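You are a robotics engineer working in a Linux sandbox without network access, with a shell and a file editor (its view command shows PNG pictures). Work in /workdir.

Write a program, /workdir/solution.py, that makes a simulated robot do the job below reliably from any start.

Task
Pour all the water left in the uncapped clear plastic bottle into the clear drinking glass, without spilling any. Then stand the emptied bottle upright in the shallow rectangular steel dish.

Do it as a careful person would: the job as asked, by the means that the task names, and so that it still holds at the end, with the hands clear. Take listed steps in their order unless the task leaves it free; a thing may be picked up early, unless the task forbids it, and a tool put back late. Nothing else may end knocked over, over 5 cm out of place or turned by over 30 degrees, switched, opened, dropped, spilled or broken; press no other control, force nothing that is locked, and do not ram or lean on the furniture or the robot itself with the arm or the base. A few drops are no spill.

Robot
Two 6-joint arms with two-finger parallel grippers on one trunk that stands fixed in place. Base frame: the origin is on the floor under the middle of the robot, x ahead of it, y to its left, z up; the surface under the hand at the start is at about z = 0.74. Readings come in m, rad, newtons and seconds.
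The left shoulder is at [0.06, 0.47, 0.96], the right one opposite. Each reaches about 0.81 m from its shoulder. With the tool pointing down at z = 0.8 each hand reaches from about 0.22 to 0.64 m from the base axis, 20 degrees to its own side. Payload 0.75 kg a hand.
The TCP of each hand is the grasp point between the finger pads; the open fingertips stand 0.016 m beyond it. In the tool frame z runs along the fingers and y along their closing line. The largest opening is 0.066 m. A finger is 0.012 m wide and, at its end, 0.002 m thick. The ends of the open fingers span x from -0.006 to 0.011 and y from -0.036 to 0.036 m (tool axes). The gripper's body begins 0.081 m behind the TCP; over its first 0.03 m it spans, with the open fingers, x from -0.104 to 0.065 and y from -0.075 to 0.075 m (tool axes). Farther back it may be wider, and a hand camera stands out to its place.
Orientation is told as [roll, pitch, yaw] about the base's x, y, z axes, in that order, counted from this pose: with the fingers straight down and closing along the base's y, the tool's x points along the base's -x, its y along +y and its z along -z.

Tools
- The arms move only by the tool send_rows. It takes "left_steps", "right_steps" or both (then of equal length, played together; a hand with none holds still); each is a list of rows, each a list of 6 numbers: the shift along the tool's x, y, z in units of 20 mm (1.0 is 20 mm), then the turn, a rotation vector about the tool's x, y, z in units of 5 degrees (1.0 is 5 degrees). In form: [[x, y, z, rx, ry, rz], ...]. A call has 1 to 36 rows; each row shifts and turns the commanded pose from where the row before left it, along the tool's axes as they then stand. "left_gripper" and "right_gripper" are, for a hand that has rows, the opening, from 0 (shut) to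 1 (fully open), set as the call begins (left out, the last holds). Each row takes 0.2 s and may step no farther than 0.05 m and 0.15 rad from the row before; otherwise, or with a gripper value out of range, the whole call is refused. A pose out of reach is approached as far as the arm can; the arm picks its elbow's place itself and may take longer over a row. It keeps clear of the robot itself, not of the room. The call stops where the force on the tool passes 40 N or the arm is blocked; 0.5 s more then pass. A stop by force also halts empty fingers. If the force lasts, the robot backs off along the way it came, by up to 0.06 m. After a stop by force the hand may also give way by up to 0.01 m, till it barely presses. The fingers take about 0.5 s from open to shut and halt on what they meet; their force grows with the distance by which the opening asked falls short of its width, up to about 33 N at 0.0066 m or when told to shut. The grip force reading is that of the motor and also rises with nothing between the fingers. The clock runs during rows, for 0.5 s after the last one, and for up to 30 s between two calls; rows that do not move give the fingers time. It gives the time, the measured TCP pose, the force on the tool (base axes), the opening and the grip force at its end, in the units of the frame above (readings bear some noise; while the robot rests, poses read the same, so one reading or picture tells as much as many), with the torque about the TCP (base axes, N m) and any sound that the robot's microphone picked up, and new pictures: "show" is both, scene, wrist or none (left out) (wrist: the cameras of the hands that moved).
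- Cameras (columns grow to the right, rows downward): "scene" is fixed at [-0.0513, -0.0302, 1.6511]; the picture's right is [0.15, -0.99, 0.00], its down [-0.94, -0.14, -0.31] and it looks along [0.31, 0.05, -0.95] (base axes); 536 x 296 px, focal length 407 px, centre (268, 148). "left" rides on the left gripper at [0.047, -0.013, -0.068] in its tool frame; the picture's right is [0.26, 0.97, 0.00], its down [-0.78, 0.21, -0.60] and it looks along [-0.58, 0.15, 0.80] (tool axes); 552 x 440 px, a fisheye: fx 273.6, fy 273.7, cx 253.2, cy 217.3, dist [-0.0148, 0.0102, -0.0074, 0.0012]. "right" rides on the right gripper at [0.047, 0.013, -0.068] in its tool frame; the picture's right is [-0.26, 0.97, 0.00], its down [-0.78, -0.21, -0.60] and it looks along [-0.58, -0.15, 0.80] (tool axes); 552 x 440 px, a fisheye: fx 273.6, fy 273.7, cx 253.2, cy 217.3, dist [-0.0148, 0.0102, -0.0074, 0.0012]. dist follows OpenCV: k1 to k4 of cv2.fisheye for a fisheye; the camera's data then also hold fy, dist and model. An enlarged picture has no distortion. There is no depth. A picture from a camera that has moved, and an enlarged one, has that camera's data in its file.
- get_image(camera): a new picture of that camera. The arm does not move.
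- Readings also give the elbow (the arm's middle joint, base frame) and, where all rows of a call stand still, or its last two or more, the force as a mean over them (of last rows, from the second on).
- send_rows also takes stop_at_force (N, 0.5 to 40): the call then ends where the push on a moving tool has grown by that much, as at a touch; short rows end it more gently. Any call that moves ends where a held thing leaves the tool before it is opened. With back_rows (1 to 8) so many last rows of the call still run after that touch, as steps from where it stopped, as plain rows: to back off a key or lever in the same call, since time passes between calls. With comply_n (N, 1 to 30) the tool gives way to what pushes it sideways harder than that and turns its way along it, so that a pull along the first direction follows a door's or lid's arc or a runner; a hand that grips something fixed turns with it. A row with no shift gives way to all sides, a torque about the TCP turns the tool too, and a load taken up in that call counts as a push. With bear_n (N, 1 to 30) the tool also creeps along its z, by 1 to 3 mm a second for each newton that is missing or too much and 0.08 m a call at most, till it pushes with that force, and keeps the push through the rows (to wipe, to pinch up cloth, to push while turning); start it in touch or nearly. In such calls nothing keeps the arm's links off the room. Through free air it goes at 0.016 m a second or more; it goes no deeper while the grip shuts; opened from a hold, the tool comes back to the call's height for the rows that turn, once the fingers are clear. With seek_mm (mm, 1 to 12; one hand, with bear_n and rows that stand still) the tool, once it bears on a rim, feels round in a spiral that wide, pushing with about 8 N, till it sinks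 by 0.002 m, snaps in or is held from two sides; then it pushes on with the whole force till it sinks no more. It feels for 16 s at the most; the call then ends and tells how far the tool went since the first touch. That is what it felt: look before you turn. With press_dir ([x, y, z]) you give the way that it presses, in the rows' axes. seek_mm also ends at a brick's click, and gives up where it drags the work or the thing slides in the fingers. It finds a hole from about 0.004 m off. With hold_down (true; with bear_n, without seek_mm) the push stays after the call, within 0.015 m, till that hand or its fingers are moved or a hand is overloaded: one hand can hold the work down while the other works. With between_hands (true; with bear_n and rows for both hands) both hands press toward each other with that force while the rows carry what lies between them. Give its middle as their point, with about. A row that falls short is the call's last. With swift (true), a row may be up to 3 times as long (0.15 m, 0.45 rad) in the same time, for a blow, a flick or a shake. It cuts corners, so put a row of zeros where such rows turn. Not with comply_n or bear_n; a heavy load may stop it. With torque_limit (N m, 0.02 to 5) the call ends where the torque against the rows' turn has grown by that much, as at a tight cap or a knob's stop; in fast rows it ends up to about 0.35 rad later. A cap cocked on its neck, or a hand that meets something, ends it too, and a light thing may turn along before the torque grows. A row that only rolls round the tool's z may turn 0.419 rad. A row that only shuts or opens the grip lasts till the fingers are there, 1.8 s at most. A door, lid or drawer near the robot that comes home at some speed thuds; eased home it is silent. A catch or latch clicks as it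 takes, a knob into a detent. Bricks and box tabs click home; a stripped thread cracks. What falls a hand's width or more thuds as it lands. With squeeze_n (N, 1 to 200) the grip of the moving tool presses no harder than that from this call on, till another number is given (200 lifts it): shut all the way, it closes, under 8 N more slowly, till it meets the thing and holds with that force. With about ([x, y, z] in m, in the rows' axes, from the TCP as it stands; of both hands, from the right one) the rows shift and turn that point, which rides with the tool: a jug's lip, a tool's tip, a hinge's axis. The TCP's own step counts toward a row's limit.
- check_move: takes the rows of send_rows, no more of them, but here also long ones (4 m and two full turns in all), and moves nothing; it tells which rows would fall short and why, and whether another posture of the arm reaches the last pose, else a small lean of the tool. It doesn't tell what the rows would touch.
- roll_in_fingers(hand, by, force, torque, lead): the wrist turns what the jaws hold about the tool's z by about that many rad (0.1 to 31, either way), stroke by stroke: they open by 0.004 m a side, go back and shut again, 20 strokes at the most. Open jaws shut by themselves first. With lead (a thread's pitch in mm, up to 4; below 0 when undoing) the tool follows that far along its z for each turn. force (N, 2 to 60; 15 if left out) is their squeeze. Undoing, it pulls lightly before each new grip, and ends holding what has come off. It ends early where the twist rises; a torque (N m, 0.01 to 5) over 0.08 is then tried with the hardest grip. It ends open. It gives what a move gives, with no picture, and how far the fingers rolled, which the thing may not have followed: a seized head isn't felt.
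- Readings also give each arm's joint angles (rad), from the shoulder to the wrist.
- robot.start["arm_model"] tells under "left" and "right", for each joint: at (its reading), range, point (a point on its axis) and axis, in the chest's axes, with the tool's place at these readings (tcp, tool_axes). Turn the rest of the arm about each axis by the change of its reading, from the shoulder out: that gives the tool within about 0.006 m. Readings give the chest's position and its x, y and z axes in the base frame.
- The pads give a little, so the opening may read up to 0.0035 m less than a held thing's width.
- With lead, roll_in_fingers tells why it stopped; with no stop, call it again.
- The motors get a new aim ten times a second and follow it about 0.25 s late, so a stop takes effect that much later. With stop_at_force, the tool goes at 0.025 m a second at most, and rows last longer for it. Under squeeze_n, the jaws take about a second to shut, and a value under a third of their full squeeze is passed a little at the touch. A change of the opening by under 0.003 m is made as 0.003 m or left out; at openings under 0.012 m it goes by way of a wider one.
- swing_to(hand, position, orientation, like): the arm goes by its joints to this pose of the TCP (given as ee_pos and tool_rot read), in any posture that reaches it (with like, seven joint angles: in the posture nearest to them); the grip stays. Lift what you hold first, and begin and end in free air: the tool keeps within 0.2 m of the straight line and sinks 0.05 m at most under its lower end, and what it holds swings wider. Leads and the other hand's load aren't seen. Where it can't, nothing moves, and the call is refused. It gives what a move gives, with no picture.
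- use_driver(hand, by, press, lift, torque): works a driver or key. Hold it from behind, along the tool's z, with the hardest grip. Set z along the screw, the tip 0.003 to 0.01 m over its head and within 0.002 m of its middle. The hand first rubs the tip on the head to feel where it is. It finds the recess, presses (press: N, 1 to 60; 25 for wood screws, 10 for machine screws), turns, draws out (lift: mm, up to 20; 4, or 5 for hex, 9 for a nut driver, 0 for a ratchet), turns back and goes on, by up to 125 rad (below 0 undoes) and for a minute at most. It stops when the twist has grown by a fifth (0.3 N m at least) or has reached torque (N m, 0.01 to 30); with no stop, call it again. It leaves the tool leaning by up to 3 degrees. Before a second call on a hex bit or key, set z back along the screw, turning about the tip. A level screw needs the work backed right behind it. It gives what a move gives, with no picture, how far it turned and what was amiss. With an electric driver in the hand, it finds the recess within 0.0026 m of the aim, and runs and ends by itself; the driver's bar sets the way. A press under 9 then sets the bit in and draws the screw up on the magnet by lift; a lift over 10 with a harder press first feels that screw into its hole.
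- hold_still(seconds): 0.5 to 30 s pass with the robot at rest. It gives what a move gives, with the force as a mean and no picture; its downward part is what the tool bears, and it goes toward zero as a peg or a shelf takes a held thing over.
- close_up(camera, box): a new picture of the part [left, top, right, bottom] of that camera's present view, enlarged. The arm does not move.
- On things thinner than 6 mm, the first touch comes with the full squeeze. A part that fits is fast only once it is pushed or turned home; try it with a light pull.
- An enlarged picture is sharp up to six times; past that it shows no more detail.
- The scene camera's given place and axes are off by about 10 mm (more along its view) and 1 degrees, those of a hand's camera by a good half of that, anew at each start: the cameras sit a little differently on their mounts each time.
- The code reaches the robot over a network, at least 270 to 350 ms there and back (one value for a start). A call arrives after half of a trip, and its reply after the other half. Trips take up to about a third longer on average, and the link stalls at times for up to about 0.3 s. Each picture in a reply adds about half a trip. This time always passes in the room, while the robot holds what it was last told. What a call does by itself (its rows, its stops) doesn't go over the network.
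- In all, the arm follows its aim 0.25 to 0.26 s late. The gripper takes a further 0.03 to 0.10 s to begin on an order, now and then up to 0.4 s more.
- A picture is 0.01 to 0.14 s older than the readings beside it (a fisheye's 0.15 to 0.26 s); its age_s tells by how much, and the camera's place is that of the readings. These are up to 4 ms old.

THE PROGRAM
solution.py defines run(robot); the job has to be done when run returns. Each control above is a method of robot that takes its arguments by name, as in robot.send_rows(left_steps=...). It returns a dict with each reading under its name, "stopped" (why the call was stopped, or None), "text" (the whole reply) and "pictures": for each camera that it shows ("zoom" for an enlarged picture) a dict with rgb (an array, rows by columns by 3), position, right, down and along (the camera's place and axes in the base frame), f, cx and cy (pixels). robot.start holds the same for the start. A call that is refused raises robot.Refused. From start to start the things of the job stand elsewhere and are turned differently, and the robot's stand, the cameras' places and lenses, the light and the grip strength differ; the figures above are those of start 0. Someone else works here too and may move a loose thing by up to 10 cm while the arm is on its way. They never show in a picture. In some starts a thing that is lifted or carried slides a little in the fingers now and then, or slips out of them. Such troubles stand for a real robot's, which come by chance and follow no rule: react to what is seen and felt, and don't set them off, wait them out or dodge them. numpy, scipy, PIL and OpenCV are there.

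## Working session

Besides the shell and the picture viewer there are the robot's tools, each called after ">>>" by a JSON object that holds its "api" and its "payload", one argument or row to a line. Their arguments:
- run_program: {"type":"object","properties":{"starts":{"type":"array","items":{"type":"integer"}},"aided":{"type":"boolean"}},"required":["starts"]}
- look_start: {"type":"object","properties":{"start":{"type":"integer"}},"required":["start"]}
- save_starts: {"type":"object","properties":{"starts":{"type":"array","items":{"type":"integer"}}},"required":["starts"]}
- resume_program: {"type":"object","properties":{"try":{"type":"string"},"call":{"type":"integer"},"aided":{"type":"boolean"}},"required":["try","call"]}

Start 0 reads:
time_s: 0.0
left_ee_pos: [0.2629, 0.1236, 1.0956]
left_tool_rot: [0.011, 0.005, 0.0]
left_ft_force: [0.9, 0.2, -0.2]
left_wrist_torque: [-0.02, 0.04, -0.04]
left_width: 0.066
left_gripper_force: 0.0
left_joint angles: [1.042, 0.164, 0.0, 1.241, 0.0, 1.749, 1.04]
left_elbow: [0.1148, 0.3769, 1.246]
right_ee_pos: [0.3393, -0.1005, 1.037]
right_tool_rot: [-0.01, 0.007, 0.002]
right_ft_force: [-0.6, -0.3, 0.0]
right_wrist_torque: [0.02, 0.04, 0.04]
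right_width: 0.066
right_gripper_force: 0.0
right_joint angles: [0.923, 0.38, 0.0, 1.122, 0.0, 1.653, 0.922]
right_elbow: [0.1609, -0.3371, 1.216]
chest position: [-0.0, 0.0001, 0.96]
chest axes: [[1.0, 0.0, 0.0], [0.0, 1.0, 0.0], [0.0, 0.0, 1.0]]
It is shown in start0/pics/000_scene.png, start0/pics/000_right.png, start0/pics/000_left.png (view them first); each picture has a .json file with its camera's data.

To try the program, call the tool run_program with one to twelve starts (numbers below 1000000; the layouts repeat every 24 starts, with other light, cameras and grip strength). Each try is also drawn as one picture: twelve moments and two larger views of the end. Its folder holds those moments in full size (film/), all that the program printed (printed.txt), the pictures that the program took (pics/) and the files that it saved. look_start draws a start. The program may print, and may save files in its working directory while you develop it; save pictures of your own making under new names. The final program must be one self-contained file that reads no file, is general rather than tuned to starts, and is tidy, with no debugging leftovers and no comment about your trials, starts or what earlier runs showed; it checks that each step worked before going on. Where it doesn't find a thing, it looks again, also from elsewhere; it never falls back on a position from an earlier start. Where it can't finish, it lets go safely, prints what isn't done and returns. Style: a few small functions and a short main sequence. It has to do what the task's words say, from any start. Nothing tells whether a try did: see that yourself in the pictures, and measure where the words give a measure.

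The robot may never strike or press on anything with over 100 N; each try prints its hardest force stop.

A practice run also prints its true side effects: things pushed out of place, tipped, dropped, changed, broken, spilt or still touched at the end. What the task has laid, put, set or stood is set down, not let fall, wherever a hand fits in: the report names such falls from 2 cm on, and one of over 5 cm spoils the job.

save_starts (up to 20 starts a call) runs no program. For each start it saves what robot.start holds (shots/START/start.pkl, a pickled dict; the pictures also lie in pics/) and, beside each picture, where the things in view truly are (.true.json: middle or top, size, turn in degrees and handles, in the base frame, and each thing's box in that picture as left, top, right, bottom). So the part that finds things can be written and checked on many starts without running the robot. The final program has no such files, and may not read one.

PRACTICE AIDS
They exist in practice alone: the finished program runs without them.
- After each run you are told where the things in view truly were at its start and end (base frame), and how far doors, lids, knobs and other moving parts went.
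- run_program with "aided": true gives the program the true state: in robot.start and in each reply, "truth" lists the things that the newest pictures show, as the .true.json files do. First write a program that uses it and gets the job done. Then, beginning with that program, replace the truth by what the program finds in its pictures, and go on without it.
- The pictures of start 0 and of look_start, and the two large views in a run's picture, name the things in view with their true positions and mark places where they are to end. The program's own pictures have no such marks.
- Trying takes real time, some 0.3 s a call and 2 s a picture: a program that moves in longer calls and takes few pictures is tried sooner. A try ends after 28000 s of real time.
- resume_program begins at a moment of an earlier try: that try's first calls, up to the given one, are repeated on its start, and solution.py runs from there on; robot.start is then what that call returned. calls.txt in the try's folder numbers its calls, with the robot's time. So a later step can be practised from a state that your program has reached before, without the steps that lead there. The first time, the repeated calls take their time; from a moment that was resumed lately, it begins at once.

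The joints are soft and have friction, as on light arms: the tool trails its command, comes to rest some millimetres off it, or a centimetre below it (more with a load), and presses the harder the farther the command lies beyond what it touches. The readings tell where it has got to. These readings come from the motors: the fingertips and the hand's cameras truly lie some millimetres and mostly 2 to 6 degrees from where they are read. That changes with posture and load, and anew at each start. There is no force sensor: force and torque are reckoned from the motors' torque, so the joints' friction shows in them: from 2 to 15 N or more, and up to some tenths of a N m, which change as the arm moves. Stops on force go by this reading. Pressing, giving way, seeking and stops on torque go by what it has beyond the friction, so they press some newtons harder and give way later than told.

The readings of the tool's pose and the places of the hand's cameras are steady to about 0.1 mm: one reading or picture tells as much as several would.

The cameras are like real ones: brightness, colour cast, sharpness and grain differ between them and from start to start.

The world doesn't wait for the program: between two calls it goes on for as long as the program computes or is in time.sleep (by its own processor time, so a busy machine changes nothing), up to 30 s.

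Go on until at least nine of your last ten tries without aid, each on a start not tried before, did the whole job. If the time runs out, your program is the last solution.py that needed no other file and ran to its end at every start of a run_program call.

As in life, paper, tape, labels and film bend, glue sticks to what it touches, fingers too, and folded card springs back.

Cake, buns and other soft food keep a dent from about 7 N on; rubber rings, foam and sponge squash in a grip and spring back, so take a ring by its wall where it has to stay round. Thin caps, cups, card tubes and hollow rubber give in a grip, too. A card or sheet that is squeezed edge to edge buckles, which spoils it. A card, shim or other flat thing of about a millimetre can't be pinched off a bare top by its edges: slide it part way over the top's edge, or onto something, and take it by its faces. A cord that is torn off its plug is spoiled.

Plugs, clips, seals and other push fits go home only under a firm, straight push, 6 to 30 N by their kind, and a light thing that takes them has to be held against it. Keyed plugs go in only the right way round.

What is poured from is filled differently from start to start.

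```bash
cd /workdir && ls -laR . | head -50 && cat start0/pics/*.json && nproc && free -g && python3 -c "import numpy, scipy, cv2, PIL; print(numpy.__version__, scipy.__version__, cv2.__version__, PIL.__version__)"
```

```text
.:
total 16
drwxr-xr-x  4 agent agent 4096 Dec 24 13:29 .
drwxr-xr-x 22 root  root  4096 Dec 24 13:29 ..
drwxr-xr-x  2 agent agent 4096 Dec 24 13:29 pics
drwxr-xr-x  3 agent agent 4096 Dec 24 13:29 start0

./pics:
total 8
drwxr-xr-x 2 agent agent 4096 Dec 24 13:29 .
drwxr-xr-x 4 agent agent 4096 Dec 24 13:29 ..

./start0:
total 12
drwxr-xr-x 3 agent agent 4096 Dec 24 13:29 .
drwxr-xr-x 4 agent agent 4096 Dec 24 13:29 ..
drwxr-xr-x 2 agent agent 4096 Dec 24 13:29 pics

./start0/pics:
total 880
drwxr-xr-x 2 agent agent   4096 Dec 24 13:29 .
drwxr-xr-x 3 agent agent   4096 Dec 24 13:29 ..
-rw-r--r-- 1 agent agent    273 Jan  1  1970 000_left.json
-rw-r--r-- 1 agent agent 329104 Jan  1  1970 000_left.png
-rw-r--r-- 1 agent agent    273 Jan  1  1970 000_right.json
-rw-r--r-- 1 agent agent 350172 Jan  1  1970 000_right.png
-rw-r--r-- 1 agent agent    197 Jan  1  1970 000_scene.json
-rw-r--r-- 1 agent agent 194279 Jan  1  1970 000_scene.png
{"position": [0.2149, 0.1106, 1.1629], "right": [-0.2565, 0.9665, 0.0119], "down": [0.779, 0.1994, 0.5945], "along": [0.5722, 0.1617, -0.804], "f": 273.6, "cx": 253.2, "cy": 217.3, "fy": 273.7, "dist": [-0.0148, 0.0102, -0.0074, 0.0012], "model": "fisheye", "age_s": 0.204}{"position": [0.292, -0.0866, 1.1057], "right": [0.2545, 0.967, -0.0129], "down": [0.7806, -0.1976, 0.593], "along": [0.5708, -0.161, -0.805], "f": 273.6, "cx": 253.2, "cy": 217.3, "fy": 273.7, "dist": [-0.0148, 0.0102, -0.0074, 0.0012], "model": "fisheye", "age_s": 0.228}{"position": [-0.0513, -0.0302, 1.6511], "right": [0.147, -0.9891, 0.0], "down":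 [-0.939, -0.1396, -0.3143], "along": [0.3109, 0.0462, -0.9493], "f": 406.6, "cx": 268.0, "cy": 148.0, "age_s": 0.11}2
               total        used        free      shared  buff/cache   available
Mem:               3           0           3           0           0           3
Swap:              0           0           0
2.3.5 1.16.1 4.12.0 12.3.0
```

View /workdir/start0/pics/000_scene.png

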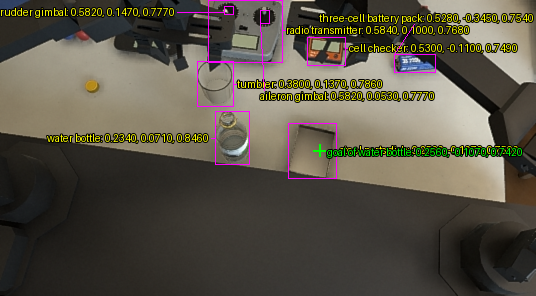

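View /workdir/start0/pics/000_right.png

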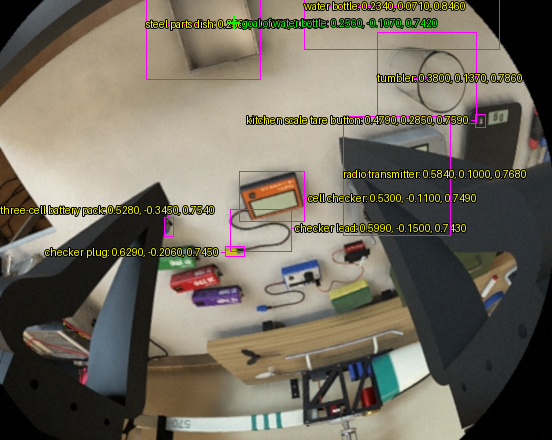

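View /workdir/start0/pics/000_left.png

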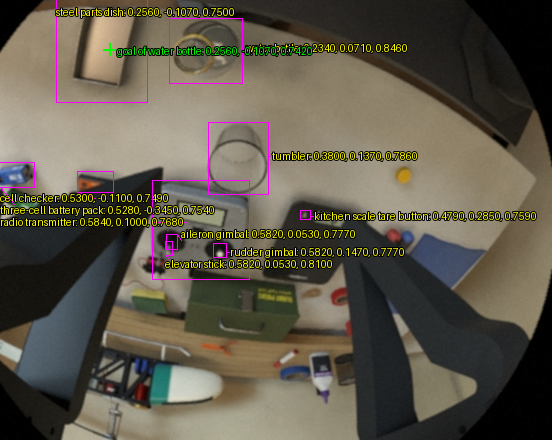

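>>> {"api": "save_starts", "payload": {
  "starts": [0,1,2,3,4,5,6,7,8,9,10,11,12,13,14,15,16,17,18,19]
}}

```text
shots/0: start.pkl, pics/000_scene.true.json, pics/000_right.true.json, pics/000_left.true.json
shots/1: start.pkl, pics/000_scene.true.json, pics/000_right.true.json, pics/000_left.true.json
shots/2: start.pkl, pics/000_scene.true.json, pics/000_right.true.json, pics/000_left.true.json
shots/3: start.pkl, pics/000_scene.true.json, pics/000_right.true.json, pics/000_left.true.json
shots/4: start.pkl, pics/000_scene.true.json, pics/000_right.true.json, pics/000_left.true.json
shots/5: start.pkl, pics/000_scene.true.json, pics/000_right.true.json, pics/000_left.true.json
shots/6: start.pkl, pics/000_scene.true.json, pics/000_right.true.json, pics/000_left.true.json
shots/7: start.pkl, pics/000_scene.true.json, pics/000_right.true.json, pics/000_left.true.json
shots/8: start.pkl, pics/000_scene.true.json, pics/000_right.true.json, pics/000_left.true.json
shots/9: start.pkl, pics/000_scene.true.json, pics/000_right.true.json, pics/000_left.true.json
shots/10: start.pkl, pics/000_scene.true.json, pics/000_right.true.json, pics/000_left.true.json
shots/11: start.pkl, pics/000_scene.true.json, pics/000_right.true.json, pics/000_left.true.json
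shots/12: start.pkl, pics/000_scene.true.json, pics/000_right.true.json, pics/000_left.true.json
shots/13: start.pkl, pics/000_scene.true.json, pics/000_right.true.json, pics/000_left.true.json
shots/14: start.pkl, pics/000_scene.true.json, pics/000_right.true.json, pics/000_left.true.json
shots/15: start.pkl, pics/000_scene.true.json, pics/000_right.true.json, pics/000_left.true.json
shots/16: start.pkl, pics/000_scene.true.json, pics/000_right.true.json, pics/000_left.true.json
shots/17: start.pkl, pics/000_scene.true.json, pics/000_right.true.json, pics/000_left.true.json
shots/18: start.pkl, pics/000_scene.true.json, pics/000_right.true.json, pics/000_left.true.json
shots/19: start.pkl, pics/000_scene.true.json, pics/000_right.true.json, pics/000_left.true.json
```

```bash
cd /workdir && ls shots/0 shots/0/pics && cat shots/0/pics/000_scene.true.json && python3 -c "
import pickle
d=pickle.load(open('shots/0/start.pkl','rb'))
for k,v in d.items():
    if k=='pictures':
        for c,p in v.items(): print(c,{a:(b.shape if a=='rgb' else b) for a,b in p.items()})
    else: print(k,v)
"
```

```text
shots/0:
pics
start.pkl

shots/0/pics:
000_left.json
000_left.png
000_left.true.json
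000_right.json
000_right.png
000_right.true.json
000_scene.json
000_scene.png
000_scene.true.json
{"time_s": 0.0, "things": [{"name": "water bottle", "centre": [0.234, 0.071, 0.846], "size": [0.064, 0.064, 0.213], "yaw": 26.0, "tilt": 0, "foot_top_z": [0.74, 0.953], "box": [215, 111, 249, 164]}, {"name": "tumbler", "centre": [0.38, 0.137, 0.786], "size": [0.08, 0.078, 0.092], "yaw": 155.0, "tilt": 0, "foot_top_z": [0.74, 0.832], "box": [197, 61, 233, 106]}, {"name": "steel parts dish", "top": [0.256, -0.107, 0.742], "size": [0.11, 0.08], "yaw": -5.0}, {"name": "steel parts dish", "centre": [0.256, -0.107, 0.75], "size": [0.12, 0.09, 0.02], "yaw": -5.0, "tilt": 0, "foot_top_z": [0.74, 0.76], "box": [288, 123, 336, 178]}, {"name": "cell checker", "centre": [0.53, -0.11, 0.749], "size": [0.09, 0.062, 0.019], "yaw": -90.0, "tilt": 0, "foot_top_z": [0.74, 0.759], "box": [307, 37, 345, 65]}, {"name": "elevator stick", "centre": [0.582, 0.053, 0.81], "handles": [[0.582, 0.053, 0.812]], "moves": "turns", "axis": [0.0, 1.0, 0.0], "pivot": [0.582, 0.053, 0.777], "now": 0.0, "shut_open": [0.0, 26.0]}, {"name": "aileron gimbal", "centre": [0.582, 0.053, 0.777], "handles": [[0.582, 0.053, 0.811]], "moves": "turns", "axis": [1.0, 0.0, 0.0], "pivot": [0.582, 0.053, 0.777], "now": 0.0, "shut_open": [0.0, 26.0], "box": [260, 10, 269, 23]}, {"name": "checker lead", "centre": [0.599, -0.15, 0.743], "corners": [[0.631, -0.192, 0.745], [0.634, -0.109, 0.742], [0.542, -0.156, 0.75], [0.552, -0.186, 0.746]], "top_z": 0.751}, {"name": "radio transmitter", "centre": [0.584, 0.1, 0.768], "size": [0.18, 0.223, 0.055], "yaw": -90.0, "tilt": 0, "foot_top_z": [0.74, 0.795], "box": [208, 0, 282, 62]}, {"name": "three-cell battery pack", "centre": [0.528, -0.345, 0.754], "size": [0.114, 0.034, 0.029],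 "yaw": -76.0, "tilt": 0, "foot_top_z": [0.74, 0.769], "box": [394, 54, 435, 72]}, {"name": "kitchen scale tare button", "centre": [0.479, 0.285, 0.759], "handles": [[0.479, 0.285, 0.761]], "moves": "slides", "axis": [0.0, 0.0, -1.0], "now": -0.0, "shut_open": [0.0, 0.002]}, {"name": "checker plug", "centre": [0.629, -0.206, 0.745], "size": [0.016, 0.009, 0.029], "yaw": 175.0, "tilt": 90, "foot_top_z": [0.74, 0.749]}, {"name": "rudder gimbal", "centre": [0.582, 0.147, 0.777], "handles": [[0.582, 0.147, 0.811]], "moves": "turns", "axis": [1.0, 0.0, 0.0], "pivot": [0.582, 0.147, 0.777], "now": 0.0, "shut_open": [0.0, 26.0], "box": [224, 6, 233, 14]}]}stopped None
text time_s: 0.0
left_ee_pos: [0.2629, 0.1236, 1.0956]
left_tool_rot: [0.011, 0.005, 0.0]
left_ft_force: [0.9, 0.2, -0.2]
left_wrist_torque: [-0.02, 0.04, -0.04]
left_width: 0.066
left_gripper_force: 0.0
left_joint angles: [1.042, 0.164, 0.0, 1.241, 0.0, 1.749, 1.04]
left_elbow: [0.1148, 0.3769, 1.246]
right_ee_pos: [0.3393, -0.1005, 1.037]
right_tool_rot: [-0.01, 0.007, 0.002]
right_ft_force: [-0.6, -0.3, 0.0]
right_wrist_torque: [0.02, 0.04, 0.04]
right_width: 0.066
right_gripper_force: 0.0
right_joint angles: [0.923, 0.38, 0.0, 1.122, 0.0, 1.653, 0.922]
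right_elbow: [0.1609, -0.3371, 1.216]
chest position: [-0.0, 0.0001, 0.96]
chest axes: [[1.0, 0.0, 0.0], [0.0, 1.0, 0.0], [0.0, 0.0, 1.0]]
time_s 0.0
left_ee_pos [0.2629, 0.1236, 1.0956]
left_tool_rot [0.011, 0.005, 0.0]
left_ft_force [0.9, 0.2, -0.2]
left_wrist_torque [-0.02, 0.04, -0.04]
left_width 0.066
left_gripper_force 0.0
left_joint angles [1.042, 0.164, 0.0, 1.241, 0.0, 1.749, 1.04]
left_elbow [0.1148, 0.3769, 1.246]
right_ee_pos [0.3393, -0.1005, 1.037]
right_tool_rot [-0.01, 0.007, 0.002]
right_ft_force [-0.6, -0.3, 0.0]
right_wrist_torque [0.02, 0.04, 0.04]
right_width 0.066
right_gripper_force 0.0
right_joint angles [0.923, 0.38, 0.0, 1.122, 0.0, 1.653, 0.922]
right_elbow [0.1609, -0.3371, 1.216]
chest position [-0.0, 0.0001, 0.96]
chest axes [[1.0, 0.0, 0.0], [0.0, 1.0, 0.0], [0.0, 0.0, 1.0]]
scene {'position': array([-0.0513, -0.0302,  1.6511]), 'right': array([ 0.147 , -0.9891,  0.    ]), 'down': array([-0.939 , -0.1396, -0.3143]), 'along': array([ 0.3109,  0.0462, -0.9493]), 'f': 406.6, 'cx': 268.0, 'cy': 148.0, 'age_s': 0.11, 'rgb': (296, 536, 3)}
right {'position': array([ 0.292 , -0.0866,  1.1057]), 'right': array([ 0.2545,  0.967 , -0.0129]), 'down': array([ 0.7806, -0.1976,  0.593 ]), 'along': array([ 0.5708, -0.161 , -0.805 ]), 'f': 273.6, 'cx': 253.2, 'cy': 217.3, 'fy': 273.7, 'dist': array([-0.0148,  0.0102, -0.0074,  0.0012]), 'model': 'fisheye', 'age_s': 0.228, 'rgb': (440, 552, 3)}
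left {'position': array([0.2149, 0.1106, 1.1629]), 'right': array([-0.2565,  0.9665,  0.0119]), 'down': array([0.779 , 0.1994, 0.5945]), 'along': array([ 0.5722,  0.1617, -0.804 ]), 'f': 273.6, 'cx': 253.2, 'cy': 217.3, 'fy': 273.7, 'dist': array([-0.0148,  0.0102, -0.0074,  0.0012]), 'model': 'fisheye', 'age_s': 0.204, 'rgb': (440, 552, 3)}
arm_model {'left': {'at': [1.04144, 0.16476, 0.0, 1.24075, 0.0, 1.74899, 1.04074], 'range': [[-3.05433, 3.05433], [-1.81514, 1.22173], [0.0, 0.0], [0.03491, 3.10669], [-3.05433, 3.05433], [-1.8326, 2.19911], [-3.05433, 3.05433]], 'point': [[0.06, 0.47, -0.0481], [0.06, 0.47, 0.0], [0.06, 0.47, 0.0], [0.1145, 0.3768, 0.2862], [0.2141, 0.2066, 0.3191], [0.264, 0.1214, 0.3355], [0.2633, 0.1226, 0.2308]], 'axis': [[0.0, 0.0, -1.0], [0.8631, 0.505, 0.0], [0.0, 0.0, 0.0], [0.8631, 0.505, 0.0], [-0.4982, 0.8513, -0.1645], [0.8631, 0.505, 0.0], [0.0065, -0.0112, 0.9999]], 'slides': [False, False, False, False, False, False, False], 'tcp': [0.2627, 0.1237, 0.1358], 'tool_axes': [[-1.0, -0.0002, 0.0057], [-0.0001, 0.9999, 0.0112], [-0.0057, 0.0112, -0.9999]]}, 'right': {'at': [0.92345, 0.38066, 0.0, 1.1219, 0.0, 1.653, 0.92136], 'range': [[-3.05433, 3.05433], [-1.81514, 1.22173], [0.0, 0.0], [0.03491, 3.10669], [-3.05433, 3.05433], [-1.8326, 2.19911], [-3.05433, 3.05433]], 'point': [[0.06, -0.47, -0.048], [0.06, -0.47, 0.0], [0.06, -0.47, 0.0], [0.1606, -0.337, 0.2564], [0.2809, -0.1778, 0.27], [0.3411, -0.0982, 0.2768], [0.3402, -0.0994, 0.1721]], 'axis': [[0.0, 0.0, 1.0], [-0.7977, 0.6031, 0.0], [0.0, 0.0, 0.0], [-0.7977, 0.6031, 0.0], [0.6017, 0.7958, 0.0681], [-0.7977, 0.6031, 0.0001], [-0.0085, -0.0111, -0.9999]], 'slides': [False, False, False, False, False, False, False], 'tcp': [0.3394, -0.1005, 0.0771], 'tool_axes': [[-1.0, -0.0013, 0.0077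], [-0.0014, 0.9999, -0.0111], [-0.0077, -0.0111, -0.9999]]}}
```

>>> {"api": "save_starts", "payload": {
  "starts": [20,21,22,23,24,25,26,27,28,29,30,31,32,33,34,35,36,37,38,39]
}}

```text
shots/20: start.pkl, pics/000_scene.true.json, pics/000_right.true.json, pics/000_left.true.json
shots/21: start.pkl, pics/000_scene.true.json, pics/000_right.true.json, pics/000_left.true.json
shots/22: start.pkl, pics/000_scene.true.json, pics/000_right.true.json, pics/000_left.true.json
shots/23: start.pkl, pics/000_scene.true.json, pics/000_right.true.json, pics/000_left.true.json
shots/24: start.pkl, pics/000_scene.true.json, pics/000_right.true.json, pics/000_left.true.json
shots/25: start.pkl, pics/000_scene.true.json, pics/000_right.true.json, pics/000_left.true.json
shots/26: start.pkl, pics/000_scene.true.json, pics/000_right.true.json, pics/000_left.true.json
shots/27: start.pkl, pics/000_scene.true.json, pics/000_right.true.json, pics/000_left.true.json
shots/28: start.pkl, pics/000_scene.true.json, pics/000_right.true.json, pics/000_left.true.json
shots/29: start.pkl, pics/000_scene.true.json, pics/000_right.true.json, pics/000_left.true.json
shots/30: start.pkl, pics/000_scene.true.json, pics/000_right.true.json, pics/000_left.true.json
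shots/31: start.pkl, pics/000_scene.true.json, pics/000_right.true.json, pics/000_left.true.json
shots/32: start.pkl, pics/000_scene.true.json, pics/000_right.true.json, pics/000_left.true.json
shots/33: start.pkl, pics/000_scene.true.json, pics/000_right.true.json, pics/000_left.true.json
shots/34: start.pkl, pics/000_scene.true.json, pics/000_right.true.json, pics/000_left.true.json
shots/35: start.pkl, pics/000_scene.true.json, pics/000_right.true.json, pics/000_left.true.json
shots/36: start.pkl, pics/000_scene.true.json, pics/000_right.true.json, pics/000_left.true.json
shots/37: start.pkl, pics/000_scene.true.json, pics/000_right.true.json, pics/000_left.true.json
shots/38: start.pkl, pics/000_scene.true.json, pics/000_right.true.json, pics/000_left.true.json
shots/39: start.pkl, pics/000_scene.true.json, pics/000_right.true.json, pics/000_left.true.json
```

```bash
cd /workdir && mkdir -p dev && cat > dev/common.py <<'EOF'
import pickle, json, numpy as np, glob, os
def load(s):
    d=pickle.load(open(f'/workdir/shots/{s}/start.pkl','rb'))
    th={}
    for c in ['scene','left','right']:
        for t in json.load(open(f'/workdir/shots/{s}/pics/000_{c}.true.json'))['things']:
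            k=t['name']+('_top' if 'top' in t else '')
            th.setdefault(k,t)
    return d,th
EOF
cd dev && python3 -c "
from common import *
for s in range(40):
    d,th=load(s)
    print(s, d['left_ee_pos'], d['right_ee_pos'], d['chest position'])
    for k in ['water bottle','tumbler','steel parts dish']:
        t=th.get(k)
        print('    ',k, None if t is None else (t['centre'],t['size'],t['yaw'],t['foot_top_z']))
"
python3 -c "
from common import *
from PIL import Image
for b in range(0,36,12):
    W=Image.new('RGB',(536*3,296*4))
    for i in range(12):
        d,_=load(b+i)
        W.paste(Image.fromarray(d['pictures']['scene']['rgb']),(536*(i%3),296*(i//3)))
    W.save(f'm{b}.png')
"
```

```text
0 [0.2629, 0.1236, 1.0956] [0.3393, -0.1005, 1.037] [-0.0, 0.0001, 0.96]
     water bottle ([0.234, 0.071, 0.846], [0.064, 0.064, 0.213], 26.0, [0.74, 0.953])
     tumbler ([0.38, 0.137, 0.786], [0.08, 0.078, 0.092], 155.0, [0.74, 0.832])
     steel parts dish ([0.256, -0.107, 0.75], [0.12, 0.09, 0.02], -5.0, [0.74, 0.76])
1 [0.3786, 0.2612, 1.0389] [0.287, -0.0447, 1.0832] [0.0001, 0.0, 0.96]
     water bottle ([0.285, 0.097, 0.846], [0.064, 0.064, 0.213], -37.0, [0.74, 0.953])
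     tumbler ([0.365, 0.346, 0.786], [0.08, 0.078, 0.092], -41.0, [0.74, 0.832])
     steel parts dish ([0.464, -0.115, 0.75], [0.12, 0.09, 0.02], -53.0, [0.74, 0.76])
2 [0.3376, 0.2472, 1.087] [0.2897, -0.0134, 1.0369] [-0.0, -0.0001, 0.96]
     water bottle ([0.299, 0.05, 0.846], [0.064, 0.064, 0.213], -164.0, [0.74, 0.953])
     tumbler ([0.374, 0.336, 0.786], [0.08, 0.078, 0.092], 60.0, [0.74, 0.832])
     steel parts dish ([0.282, -0.091, 0.75], [0.12, 0.09, 0.02], 16.0, [0.74, 0.76])
3 [0.2939, 0.1988, 1.1407] [0.3475, -0.0686, 1.0365] [0.0001, 0.0001, 0.96]
     water bottle ([0.405, 0.115, 0.846], [0.064, 0.064, 0.213], 62.0, [0.74, 0.953])
     tumbler ([0.337, 0.29, 0.786], [0.08, 0.078, 0.092], 93.0, [0.74, 0.832])
     steel parts dish ([0.295, -0.092, 0.75], [0.12, 0.09, 0.02], -60.0, [0.74, 0.76])
4 [0.3674, 0.2006, 1.0381] [0.3372, -0.1081, 1.0372] [-0.0, 0.0001, 0.9601]
     water bottle ([0.284, -0.064, 0.846], [0.064, 0.064, 0.213], 16.0, [0.74, 0.953])
     tumbler ([0.326, 0.22, 0.786], [0.08, 0.078, 0.092], 84.0, [0.74, 0.832])
     steel parts dish ([0.461, -0.149, 0.75], [0.12, 0.09, 0.02], -125.0, [0.74, 0.76])
5 [0.2889, 0.2056, 1.1084] [0.2895, -0.0213, 1.0367] [-0.0001, 0.0, 0.9601]
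     water bottle ([0.345, 0.07, 0.846], [0.064, 0.064, 0.213], -142.0, [0.74, 0.953])
     tumbler ([0.412, 0.368, 0.786], [0.08, 0.078, 0.092], -103.0, [0.74, 0.832])
     steel parts dish ([0.293, -0.1, 0.75], [0.12, 0.09, 0.02], 161.0, [0.74, 0.76])
6 [0.2842, 0.0581, 1.0741] [0.3086, -0.2831, 1.1645] [0.0001, -0.0002, 0.9598]
     water bottle ([0.3, -0.057, 0.846], [0.064, 0.064, 0.213], -17.0, [0.74, 0.953])
     tumbler ([0.249, 0.08, 0.786], [0.08, 0.078, 0.092], 6.0, [0.74, 0.832])
     steel parts dish ([0.258, -0.24, 0.75], [0.12, 0.09, 0.02], -157.0, [0.74, 0.76])
7 [0.3876, 0.2473, 1.0383] [0.3386, -0.1042, 1.0368] [-0.0001, -0.0, 0.96]
     water bottle ([0.325, 0.094, 0.846], [0.064, 0.064, 0.213], 8.0, [0.74, 0.953])
     tumbler ([0.467, 0.166, 0.786], [0.08, 0.078, 0.092], -180.0, [0.74, 0.832])
     steel parts dish ([0.447, -0.113, 0.75], [0.12, 0.09, 0.02], -36.0, [0.74, 0.76])
8 [0.3156, 0.161, 1.0937] [0.3137, -0.1646, 1.1149] [-0.0, 0.0001, 0.9602]
     water bottle ([0.251, -0.052, 0.846], [0.064, 0.064, 0.213], 120.0, [0.74, 0.953])
     tumbler ([0.376, 0.183, 0.786], [0.08, 0.078, 0.092], 127.0, [0.74, 0.832])
     steel parts dish ([0.423, -0.14, 0.75], [0.12, 0.09, 0.02], -79.0, [0.74, 0.76])
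9 [0.3245, 0.1426, 1.0373] [0.37, -0.1948, 1.0381] [-0.0003, -0.0002, 0.96]
     water bottle ([0.274, 0.013, 0.846], [0.064, 0.064, 0.213], 156.0, [0.74, 0.953])
     tumbler ([0.405, 0.105, 0.786], [0.08, 0.078, 0.092], 129.0, [0.74, 0.832])
     steel parts dish ([0.285, -0.162, 0.75], [0.12, 0.09, 0.02], -104.0, [0.74, 0.76])
10 [0.3, 0.1886, 1.0948] [0.3454, -0.0787, 1.0358] [0.0001, 0.0002, 0.9601]
     water bottle ([0.504, 0.051, 0.846], [0.064, 0.064, 0.213], -114.0, [0.74, 0.953])
     tumbler ([0.339, 0.272, 0.786], [0.08, 0.078, 0.092], 17.0, [0.74, 0.832])
     steel parts dish ([0.342, -0.166, 0.75], [0.12, 0.09, 0.02], 13.0, [0.74, 0.76])
11 [0.3034, 0.1832, 1.1017] [0.3435, -0.0861, 1.0366] [-0.0003, 0.0, 0.9602]
     water bottle ([0.344, 0.044, 0.846], [0.064, 0.064, 0.213], -101.0, [0.74, 0.953])
     tumbler ([0.407, 0.161, 0.786], [0.08, 0.078, 0.092], -96.0, [0.74, 0.832])
     steel parts dish ([0.425, -0.112, 0.75], [0.12, 0.09, 0.02], 130.0, [0.74, 0.76])
12 [0.3533, 0.2242, 1.0788] [0.3444, -0.0814, 1.037] [0.0001, 0.0, 0.96]
     water bottle ([0.402, 0.102, 0.846], [0.064, 0.064, 0.213], 32.0, [0.74, 0.953])
     tumbler ([0.276, 0.354, 0.786], [0.08, 0.078, 0.092], 81.0, [0.74, 0.832])
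     steel parts dish ([0.312, -0.212, 0.75], [0.12, 0.09, 0.02], 64.0, [0.74, 0.76])
13 [0.3525, 0.2255, 1.0607] [0.3435, -0.0869, 1.0371] [-0.0, -0.0001, 0.9599]
     water bottle ([0.405, 0.047, 0.846], [0.064, 0.064, 0.213], 19.0, [0.74, 0.953])
     tumbler ([0.265, 0.296, 0.786], [0.08, 0.078, 0.092], -165.0, [0.74, 0.832])
     steel parts dish ([0.366, -0.239, 0.75], [0.12, 0.09, 0.02], 12.0, [0.74, 0.76])
14 [0.3581, 0.217, 1.0706] [0.2705, -0.1046, 1.0673] [-0.0, 0.0001, 0.9601]
     water bottle ([0.304, 0.041, 0.846], [0.064, 0.064, 0.213], -2.0, [0.74, 0.953])
     tumbler ([0.228, 0.185, 0.786], [0.08, 0.078, 0.092], 173.0, [0.74, 0.832])
     steel parts dish ([0.345, -0.14, 0.75], [0.12, 0.09, 0.02], -113.0, [0.74, 0.76])
15 [0.3374, 0.1077, 1.0367] [0.3224, -0.1467, 1.0385] [0.0002, 0.0, 0.9601]
     water bottle ([0.367, -0.015, 0.846], [0.064, 0.064, 0.213], -33.0, [0.74, 0.953])
     tumbler ([0.325, 0.175, 0.786], [0.08, 0.078, 0.092], 9.0, [0.74, 0.832])
     steel parts dish ([0.318, -0.184, 0.75], [0.12, 0.09, 0.02], -160.0, [0.74, 0.76])
16 [0.3245, 0.2646, 1.1053] [0.3506, -0.0501, 1.0364] [-0.0001, 0.0001, 0.96]
     water bottle ([0.341, 0.068, 0.846], [0.064, 0.064, 0.213], -129.0, [0.74, 0.953])
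     tumbler ([0.407, 0.363, 0.786], [0.08, 0.078, 0.092], -151.0, [0.74, 0.832])
     steel parts dish ([0.307, -0.188, 0.75], [0.12, 0.09, 0.02], -13.0, [0.74, 0.76])
17 [0.294, 0.1981, 1.0959] [0.3442, -0.084, 1.0369] [-0.0001, -0.0001, 0.9598]
     water bottle ([0.256, 0.033, 0.846], [0.064, 0.064, 0.213], -161.0, [0.74, 0.953])
     tumbler ([0.333, 0.296, 0.786], [0.08, 0.078, 0.092], 27.0, [0.74, 0.832])
     steel parts dish ([0.305, -0.235, 0.75], [0.12, 0.09, 0.02], -104.0, [0.74, 0.76])
18 [0.3099, 0.1724, 1.1194] [0.2724, -0.1003, 1.0673] [-0.0001, 0.0003, 0.9601]
     water bottle ([0.236, 0.021, 0.846], [0.064, 0.064, 0.213], 80.0, [0.74, 0.953])
     tumbler ([0.317, 0.312, 0.786], [0.08, 0.078, 0.092], -164.0, [0.74, 0.832])
     steel parts dish ([0.299, -0.213, 0.75], [0.12, 0.09, 0.02], 46.0, [0.74, 0.76])
19 [0.3274, 0.1359, 1.0381] [0.3259, -0.1382, 1.038] [-0.0, -0.0001, 0.96]
     water bottle ([0.432, -0.005, 0.846], [0.064, 0.064, 0.213], -64.0, [0.74, 0.953])
     tumbler ([0.392, 0.144, 0.786], [0.08, 0.078, 0.092], 124.0, [0.74, 0.832])
     steel parts dish ([0.426, -0.25, 0.75], [0.12, 0.09, 0.02], 172.0, [0.74, 0.76])
20 [0.2599, 0.1289, 1.1078] [0.3479, -0.0674, 1.0362] [-0.0, 0.0, 0.9601]
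     water bottle ([0.291, 0.116, 0.846], [0.064, 0.064, 0.213], -154.0, [0.74, 0.953])
     tumbler ([0.247, 0.224, 0.786], [0.08, 0.078, 0.092], 100.0, [0.74, 0.832])
     steel parts dish ([0.365, -0.207, 0.75], [0.12, 0.09, 0.02], -180.0, [0.74, 0.76])
21 [0.3142, 0.1635, 1.0917] [0.3428, -0.0898, 1.0373] [-0.0001, -0.0001, 0.9599]
     water bottle ([0.24, 0.005, 0.846], [0.064, 0.064, 0.213], -45.0, [0.74, 0.953])
     tumbler ([0.341, 0.289, 0.786], [0.08, 0.078, 0.092], -77.0, [0.74, 0.832])
     steel parts dish ([0.338, -0.235, 0.75], [0.12, 0.09, 0.02], -176.0, [0.74, 0.76])
22 [0.3698, 0.1968, 1.0381] [0.2694, -0.108, 1.0886] [-0.0001, -0.0002, 0.9599]
     water bottle ([0.384, -0.024, 0.846], [0.064, 0.064, 0.213], 60.0, [0.74, 0.953])
     tumbler ([0.291, 0.174, 0.786], [0.08, 0.078, 0.092], 82.0, [0.74, 0.832])
     steel parts dish ([0.29, -0.159, 0.75], [0.12, 0.09, 0.02], -111.0, [0.74, 0.76])
23 [0.3061, 0.1796, 1.0943] [0.3459, -0.0759, 1.0371] [-0.0001, -0.0001, 0.9602]
     water bottle ([0.439, 0.084, 0.846], [0.064, 0.064, 0.213], -153.0, [0.74, 0.953])
     tumbler ([0.422, 0.262, 0.786], [0.08, 0.078, 0.092], -53.0, [0.74, 0.832])
     steel parts dish ([0.423, -0.057, 0.75], [0.12, 0.09, 0.02], 16.0, [0.74, 0.76])
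24 [0.3593, 0.2155, 1.0656] [0.3404, -0.097, 1.0369] [-0.0, 0.0, 0.96]
     water bottle ([0.234, 0.071, 0.846], [0.064, 0.064, 0.213], 25.0, [0.74, 0.953])
     tumbler ([0.38, 0.137, 0.786], [0.08, 0.078, 0.092], 155.0, [0.74, 0.832])
     steel parts dish ([0.256, -0.107, 0.75], [0.12, 0.09, 0.02], -5.0, [0.74, 0.76])
25 [0.3345, 0.2516, 1.1063] [0.2899, -0.0113, 1.0369] [0.0001, -0.0001, 0.9599]
     water bottle ([0.285, 0.097, 0.846], [0.064, 0.064, 0.213], -37.0, [0.74, 0.953])
     tumbler ([0.365, 0.346, 0.786], [0.08, 0.078, 0.092], -41.0, [0.74, 0.832])
     steel parts dish ([0.464, -0.115, 0.75], [0.12, 0.09, 0.02], -53.0, [0.74, 0.76])
26 [0.3688, 0.3632, 1.1207] [0.288, -0.0307, 1.0371] [0.0, 0.0001, 0.9599]
     water bottle ([0.299, 0.05, 0.846], [0.064, 0.064, 0.213], -164.0, [0.74, 0.953])
     tumbler ([0.374, 0.336, 0.786], [0.08, 0.078, 0.092], 60.0, [0.74, 0.832])
     steel parts dish ([0.282, -0.091, 0.75], [0.12, 0.09, 0.02], 16.0, [0.74, 0.76])
27 [0.3602, 0.3389, 1.0762] [0.3501, -0.0525, 1.0367] [-0.0, 0.0001, 0.9599]
     water bottle ([0.405, 0.115, 0.846], [0.064, 0.064, 0.213], 62.0, [0.74, 0.953])
     tumbler ([0.337, 0.29, 0.786], [0.08, 0.078, 0.092], 93.0, [0.74, 0.832])
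     steel parts dish ([0.295, -0.092, 0.75], [0.12, 0.09, 0.02], -60.0, [0.74, 0.76])
28 [0.2678, 0.1124, 1.0691] [0.3199, -0.1524, 1.0385] [0.0001, -0.0, 0.96]
     water bottle ([0.284, -0.064, 0.846], [0.064, 0.064, 0.213], 16.0, [0.74, 0.953])
     tumbler ([0.326, 0.22, 0.786], [0.08, 0.078, 0.092], 84.0, [0.74, 0.832])
     steel parts dish ([0.461, -0.149, 0.75], [0.12, 0.09, 0.02], -125.0, [0.74, 0.76])
29 [0.3227, 0.3147, 1.0629] [0.3484, -0.0652, 1.0371] [0.0, 0.0001, 0.9599]
     water bottle ([0.345, 0.07, 0.846], [0.064, 0.064, 0.213], -142.0, [0.74, 0.953])
     tumbler ([0.412, 0.368, 0.786], [0.08, 0.078, 0.092], -103.0, [0.74, 0.832])
     steel parts dish ([0.293, -0.1, 0.75], [0.12, 0.09, 0.02], 161.0, [0.74, 0.76])
30 [0.2895, 0.0141, 1.0365] [0.3132, -0.2777, 1.1606] [0.0, 0.0001, 0.9599]
     water bottle ([0.3, -0.057, 0.846], [0.064, 0.064, 0.213], -17.0, [0.74, 0.953])
     tumbler ([0.249, 0.08, 0.786], [0.08, 0.078, 0.092], 6.0, [0.74, 0.832])
     steel parts dish ([0.258, -0.24, 0.75], [0.12, 0.09, 0.02], -157.0, [0.74, 0.76])
31 [0.3081, 0.174, 1.098] [0.3424, -0.0911, 1.0366] [0.0, -0.0, 0.96]
     water bottle ([0.325, 0.094, 0.846], [0.064, 0.064, 0.213], 8.0, [0.74, 0.953])
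     tumbler ([0.467, 0.166, 0.786], [0.08, 0.078, 0.092], -180.0, [0.74, 0.832])
     steel parts dish ([0.447, -0.113, 0.75], [0.12, 0.09, 0.02], -36.0, [0.74, 0.76])
32 [0.2723, 0.1009, 1.0959] [0.2661, -0.1158, 1.0878] [0.0002, -0.0003, 0.9601]
     water bottle ([0.251, -0.052, 0.846], [0.064, 0.064, 0.213], 120.0, [0.74, 0.953])
     tumbler ([0.376, 0.183, 0.786], [0.08, 0.078, 0.092], 127.0, [0.74, 0.832])
     steel parts dish ([0.423, -0.14, 0.75], [0.12, 0.09, 0.02], -79.0, [0.74, 0.76])
33 [0.2762, 0.0897, 1.0825] [0.2658, -0.1154, 1.0894] [-0.0, -0.0002, 0.96]
     water bottle ([0.274, 0.013, 0.846], [0.064, 0.064, 0.213], 156.0, [0.74, 0.953])
     tumbler ([0.405, 0.105, 0.786], [0.08, 0.078, 0.092], 129.0, [0.74, 0.832])
     steel parts dish ([0.285, -0.162, 0.75], [0.12, 0.09, 0.02], -104.0, [0.74, 0.76])
34 [0.3621, 0.2092, 1.0379] [0.3403, -0.097, 1.0365] [0.0001, -0.0002, 0.96]
     water bottle ([0.504, 0.051, 0.846], [0.064, 0.064, 0.213], -114.0, [0.74, 0.953])
     tumbler ([0.339, 0.272, 0.786], [0.08, 0.078, 0.092], 17.0, [0.74, 0.832])
     steel parts dish ([0.342, -0.166, 0.75], [0.12, 0.09, 0.02], 13.0, [0.74, 0.76])
35 [0.2677, 0.112, 1.0658] [0.3359, -0.1121, 1.0372] [-0.0, -0.0001, 0.96]
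     water bottle ([0.344, 0.044, 0.846], [0.064, 0.064, 0.213], -101.0, [0.74, 0.953])
     tumbler ([0.407, 0.161, 0.786], [0.08, 0.078, 0.092], -96.0, [0.74, 0.832])
     steel parts dish ([0.425, -0.112, 0.75], [0.12, 0.09, 0.02], 130.0, [0.74, 0.76])
36 [0.3759, 0.2683, 1.039] [0.289, -0.0192, 1.0367] [0.0, 0.0, 0.9601]
     water bottle ([0.402, 0.102, 0.846], [0.064, 0.064, 0.213], 32.0, [0.74, 0.953])
     tumbler ([0.276, 0.354, 0.786], [0.08, 0.078, 0.092], 81.0, [0.74, 0.832])
     steel parts dish ([0.312, -0.212, 0.75], [0.12, 0.09, 0.02], 64.0, [0.74, 0.76])
37 [0.2987, 0.1913, 1.1367] [0.2723, -0.0997, 1.0733] [-0.0001, -0.0, 0.96]
     water bottle ([0.405, 0.047, 0.846], [0.064, 0.064, 0.213], 19.0, [0.74, 0.953])
     tumbler ([0.265, 0.296, 0.786], [0.08, 0.078, 0.092], -165.0, [0.74, 0.832])
     steel parts dish ([0.366, -0.239, 0.75], [0.12, 0.09, 0.02], 12.0, [0.74, 0.76])
38 [0.3532, 0.2249, 1.0774] [0.2788, -0.0789, 1.0858] [-0.0001, -0.0001, 0.9598]
     water bottle ([0.304, 0.041, 0.846], [0.064, 0.064, 0.213], -2.0, [0.74, 0.953])
     tumbler ([0.228, 0.185, 0.786], [0.08, 0.078, 0.092], 173.0, [0.74, 0.832])
     steel parts dish ([0.345, -0.14, 0.75], [0.12, 0.09, 0.02], -113.0, [0.74, 0.76])
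39 [0.3147, 0.1616, 1.0373] [0.3262, -0.1382, 1.0384] [0.0, -0.0, 0.9599]
     water bottle ([0.367, -0.015, 0.846], [0.064, 0.064, 0.213], -33.0, [0.74, 0.953])
     tumbler ([0.325, 0.175, 0.786], [0.08, 0.078, 0.092], 9.0, [0.74, 0.832])
     steel parts dish ([0.318, -0.184, 0.75], [0.12, 0.09, 0.02], -160.0, [0.74, 0.76])
```

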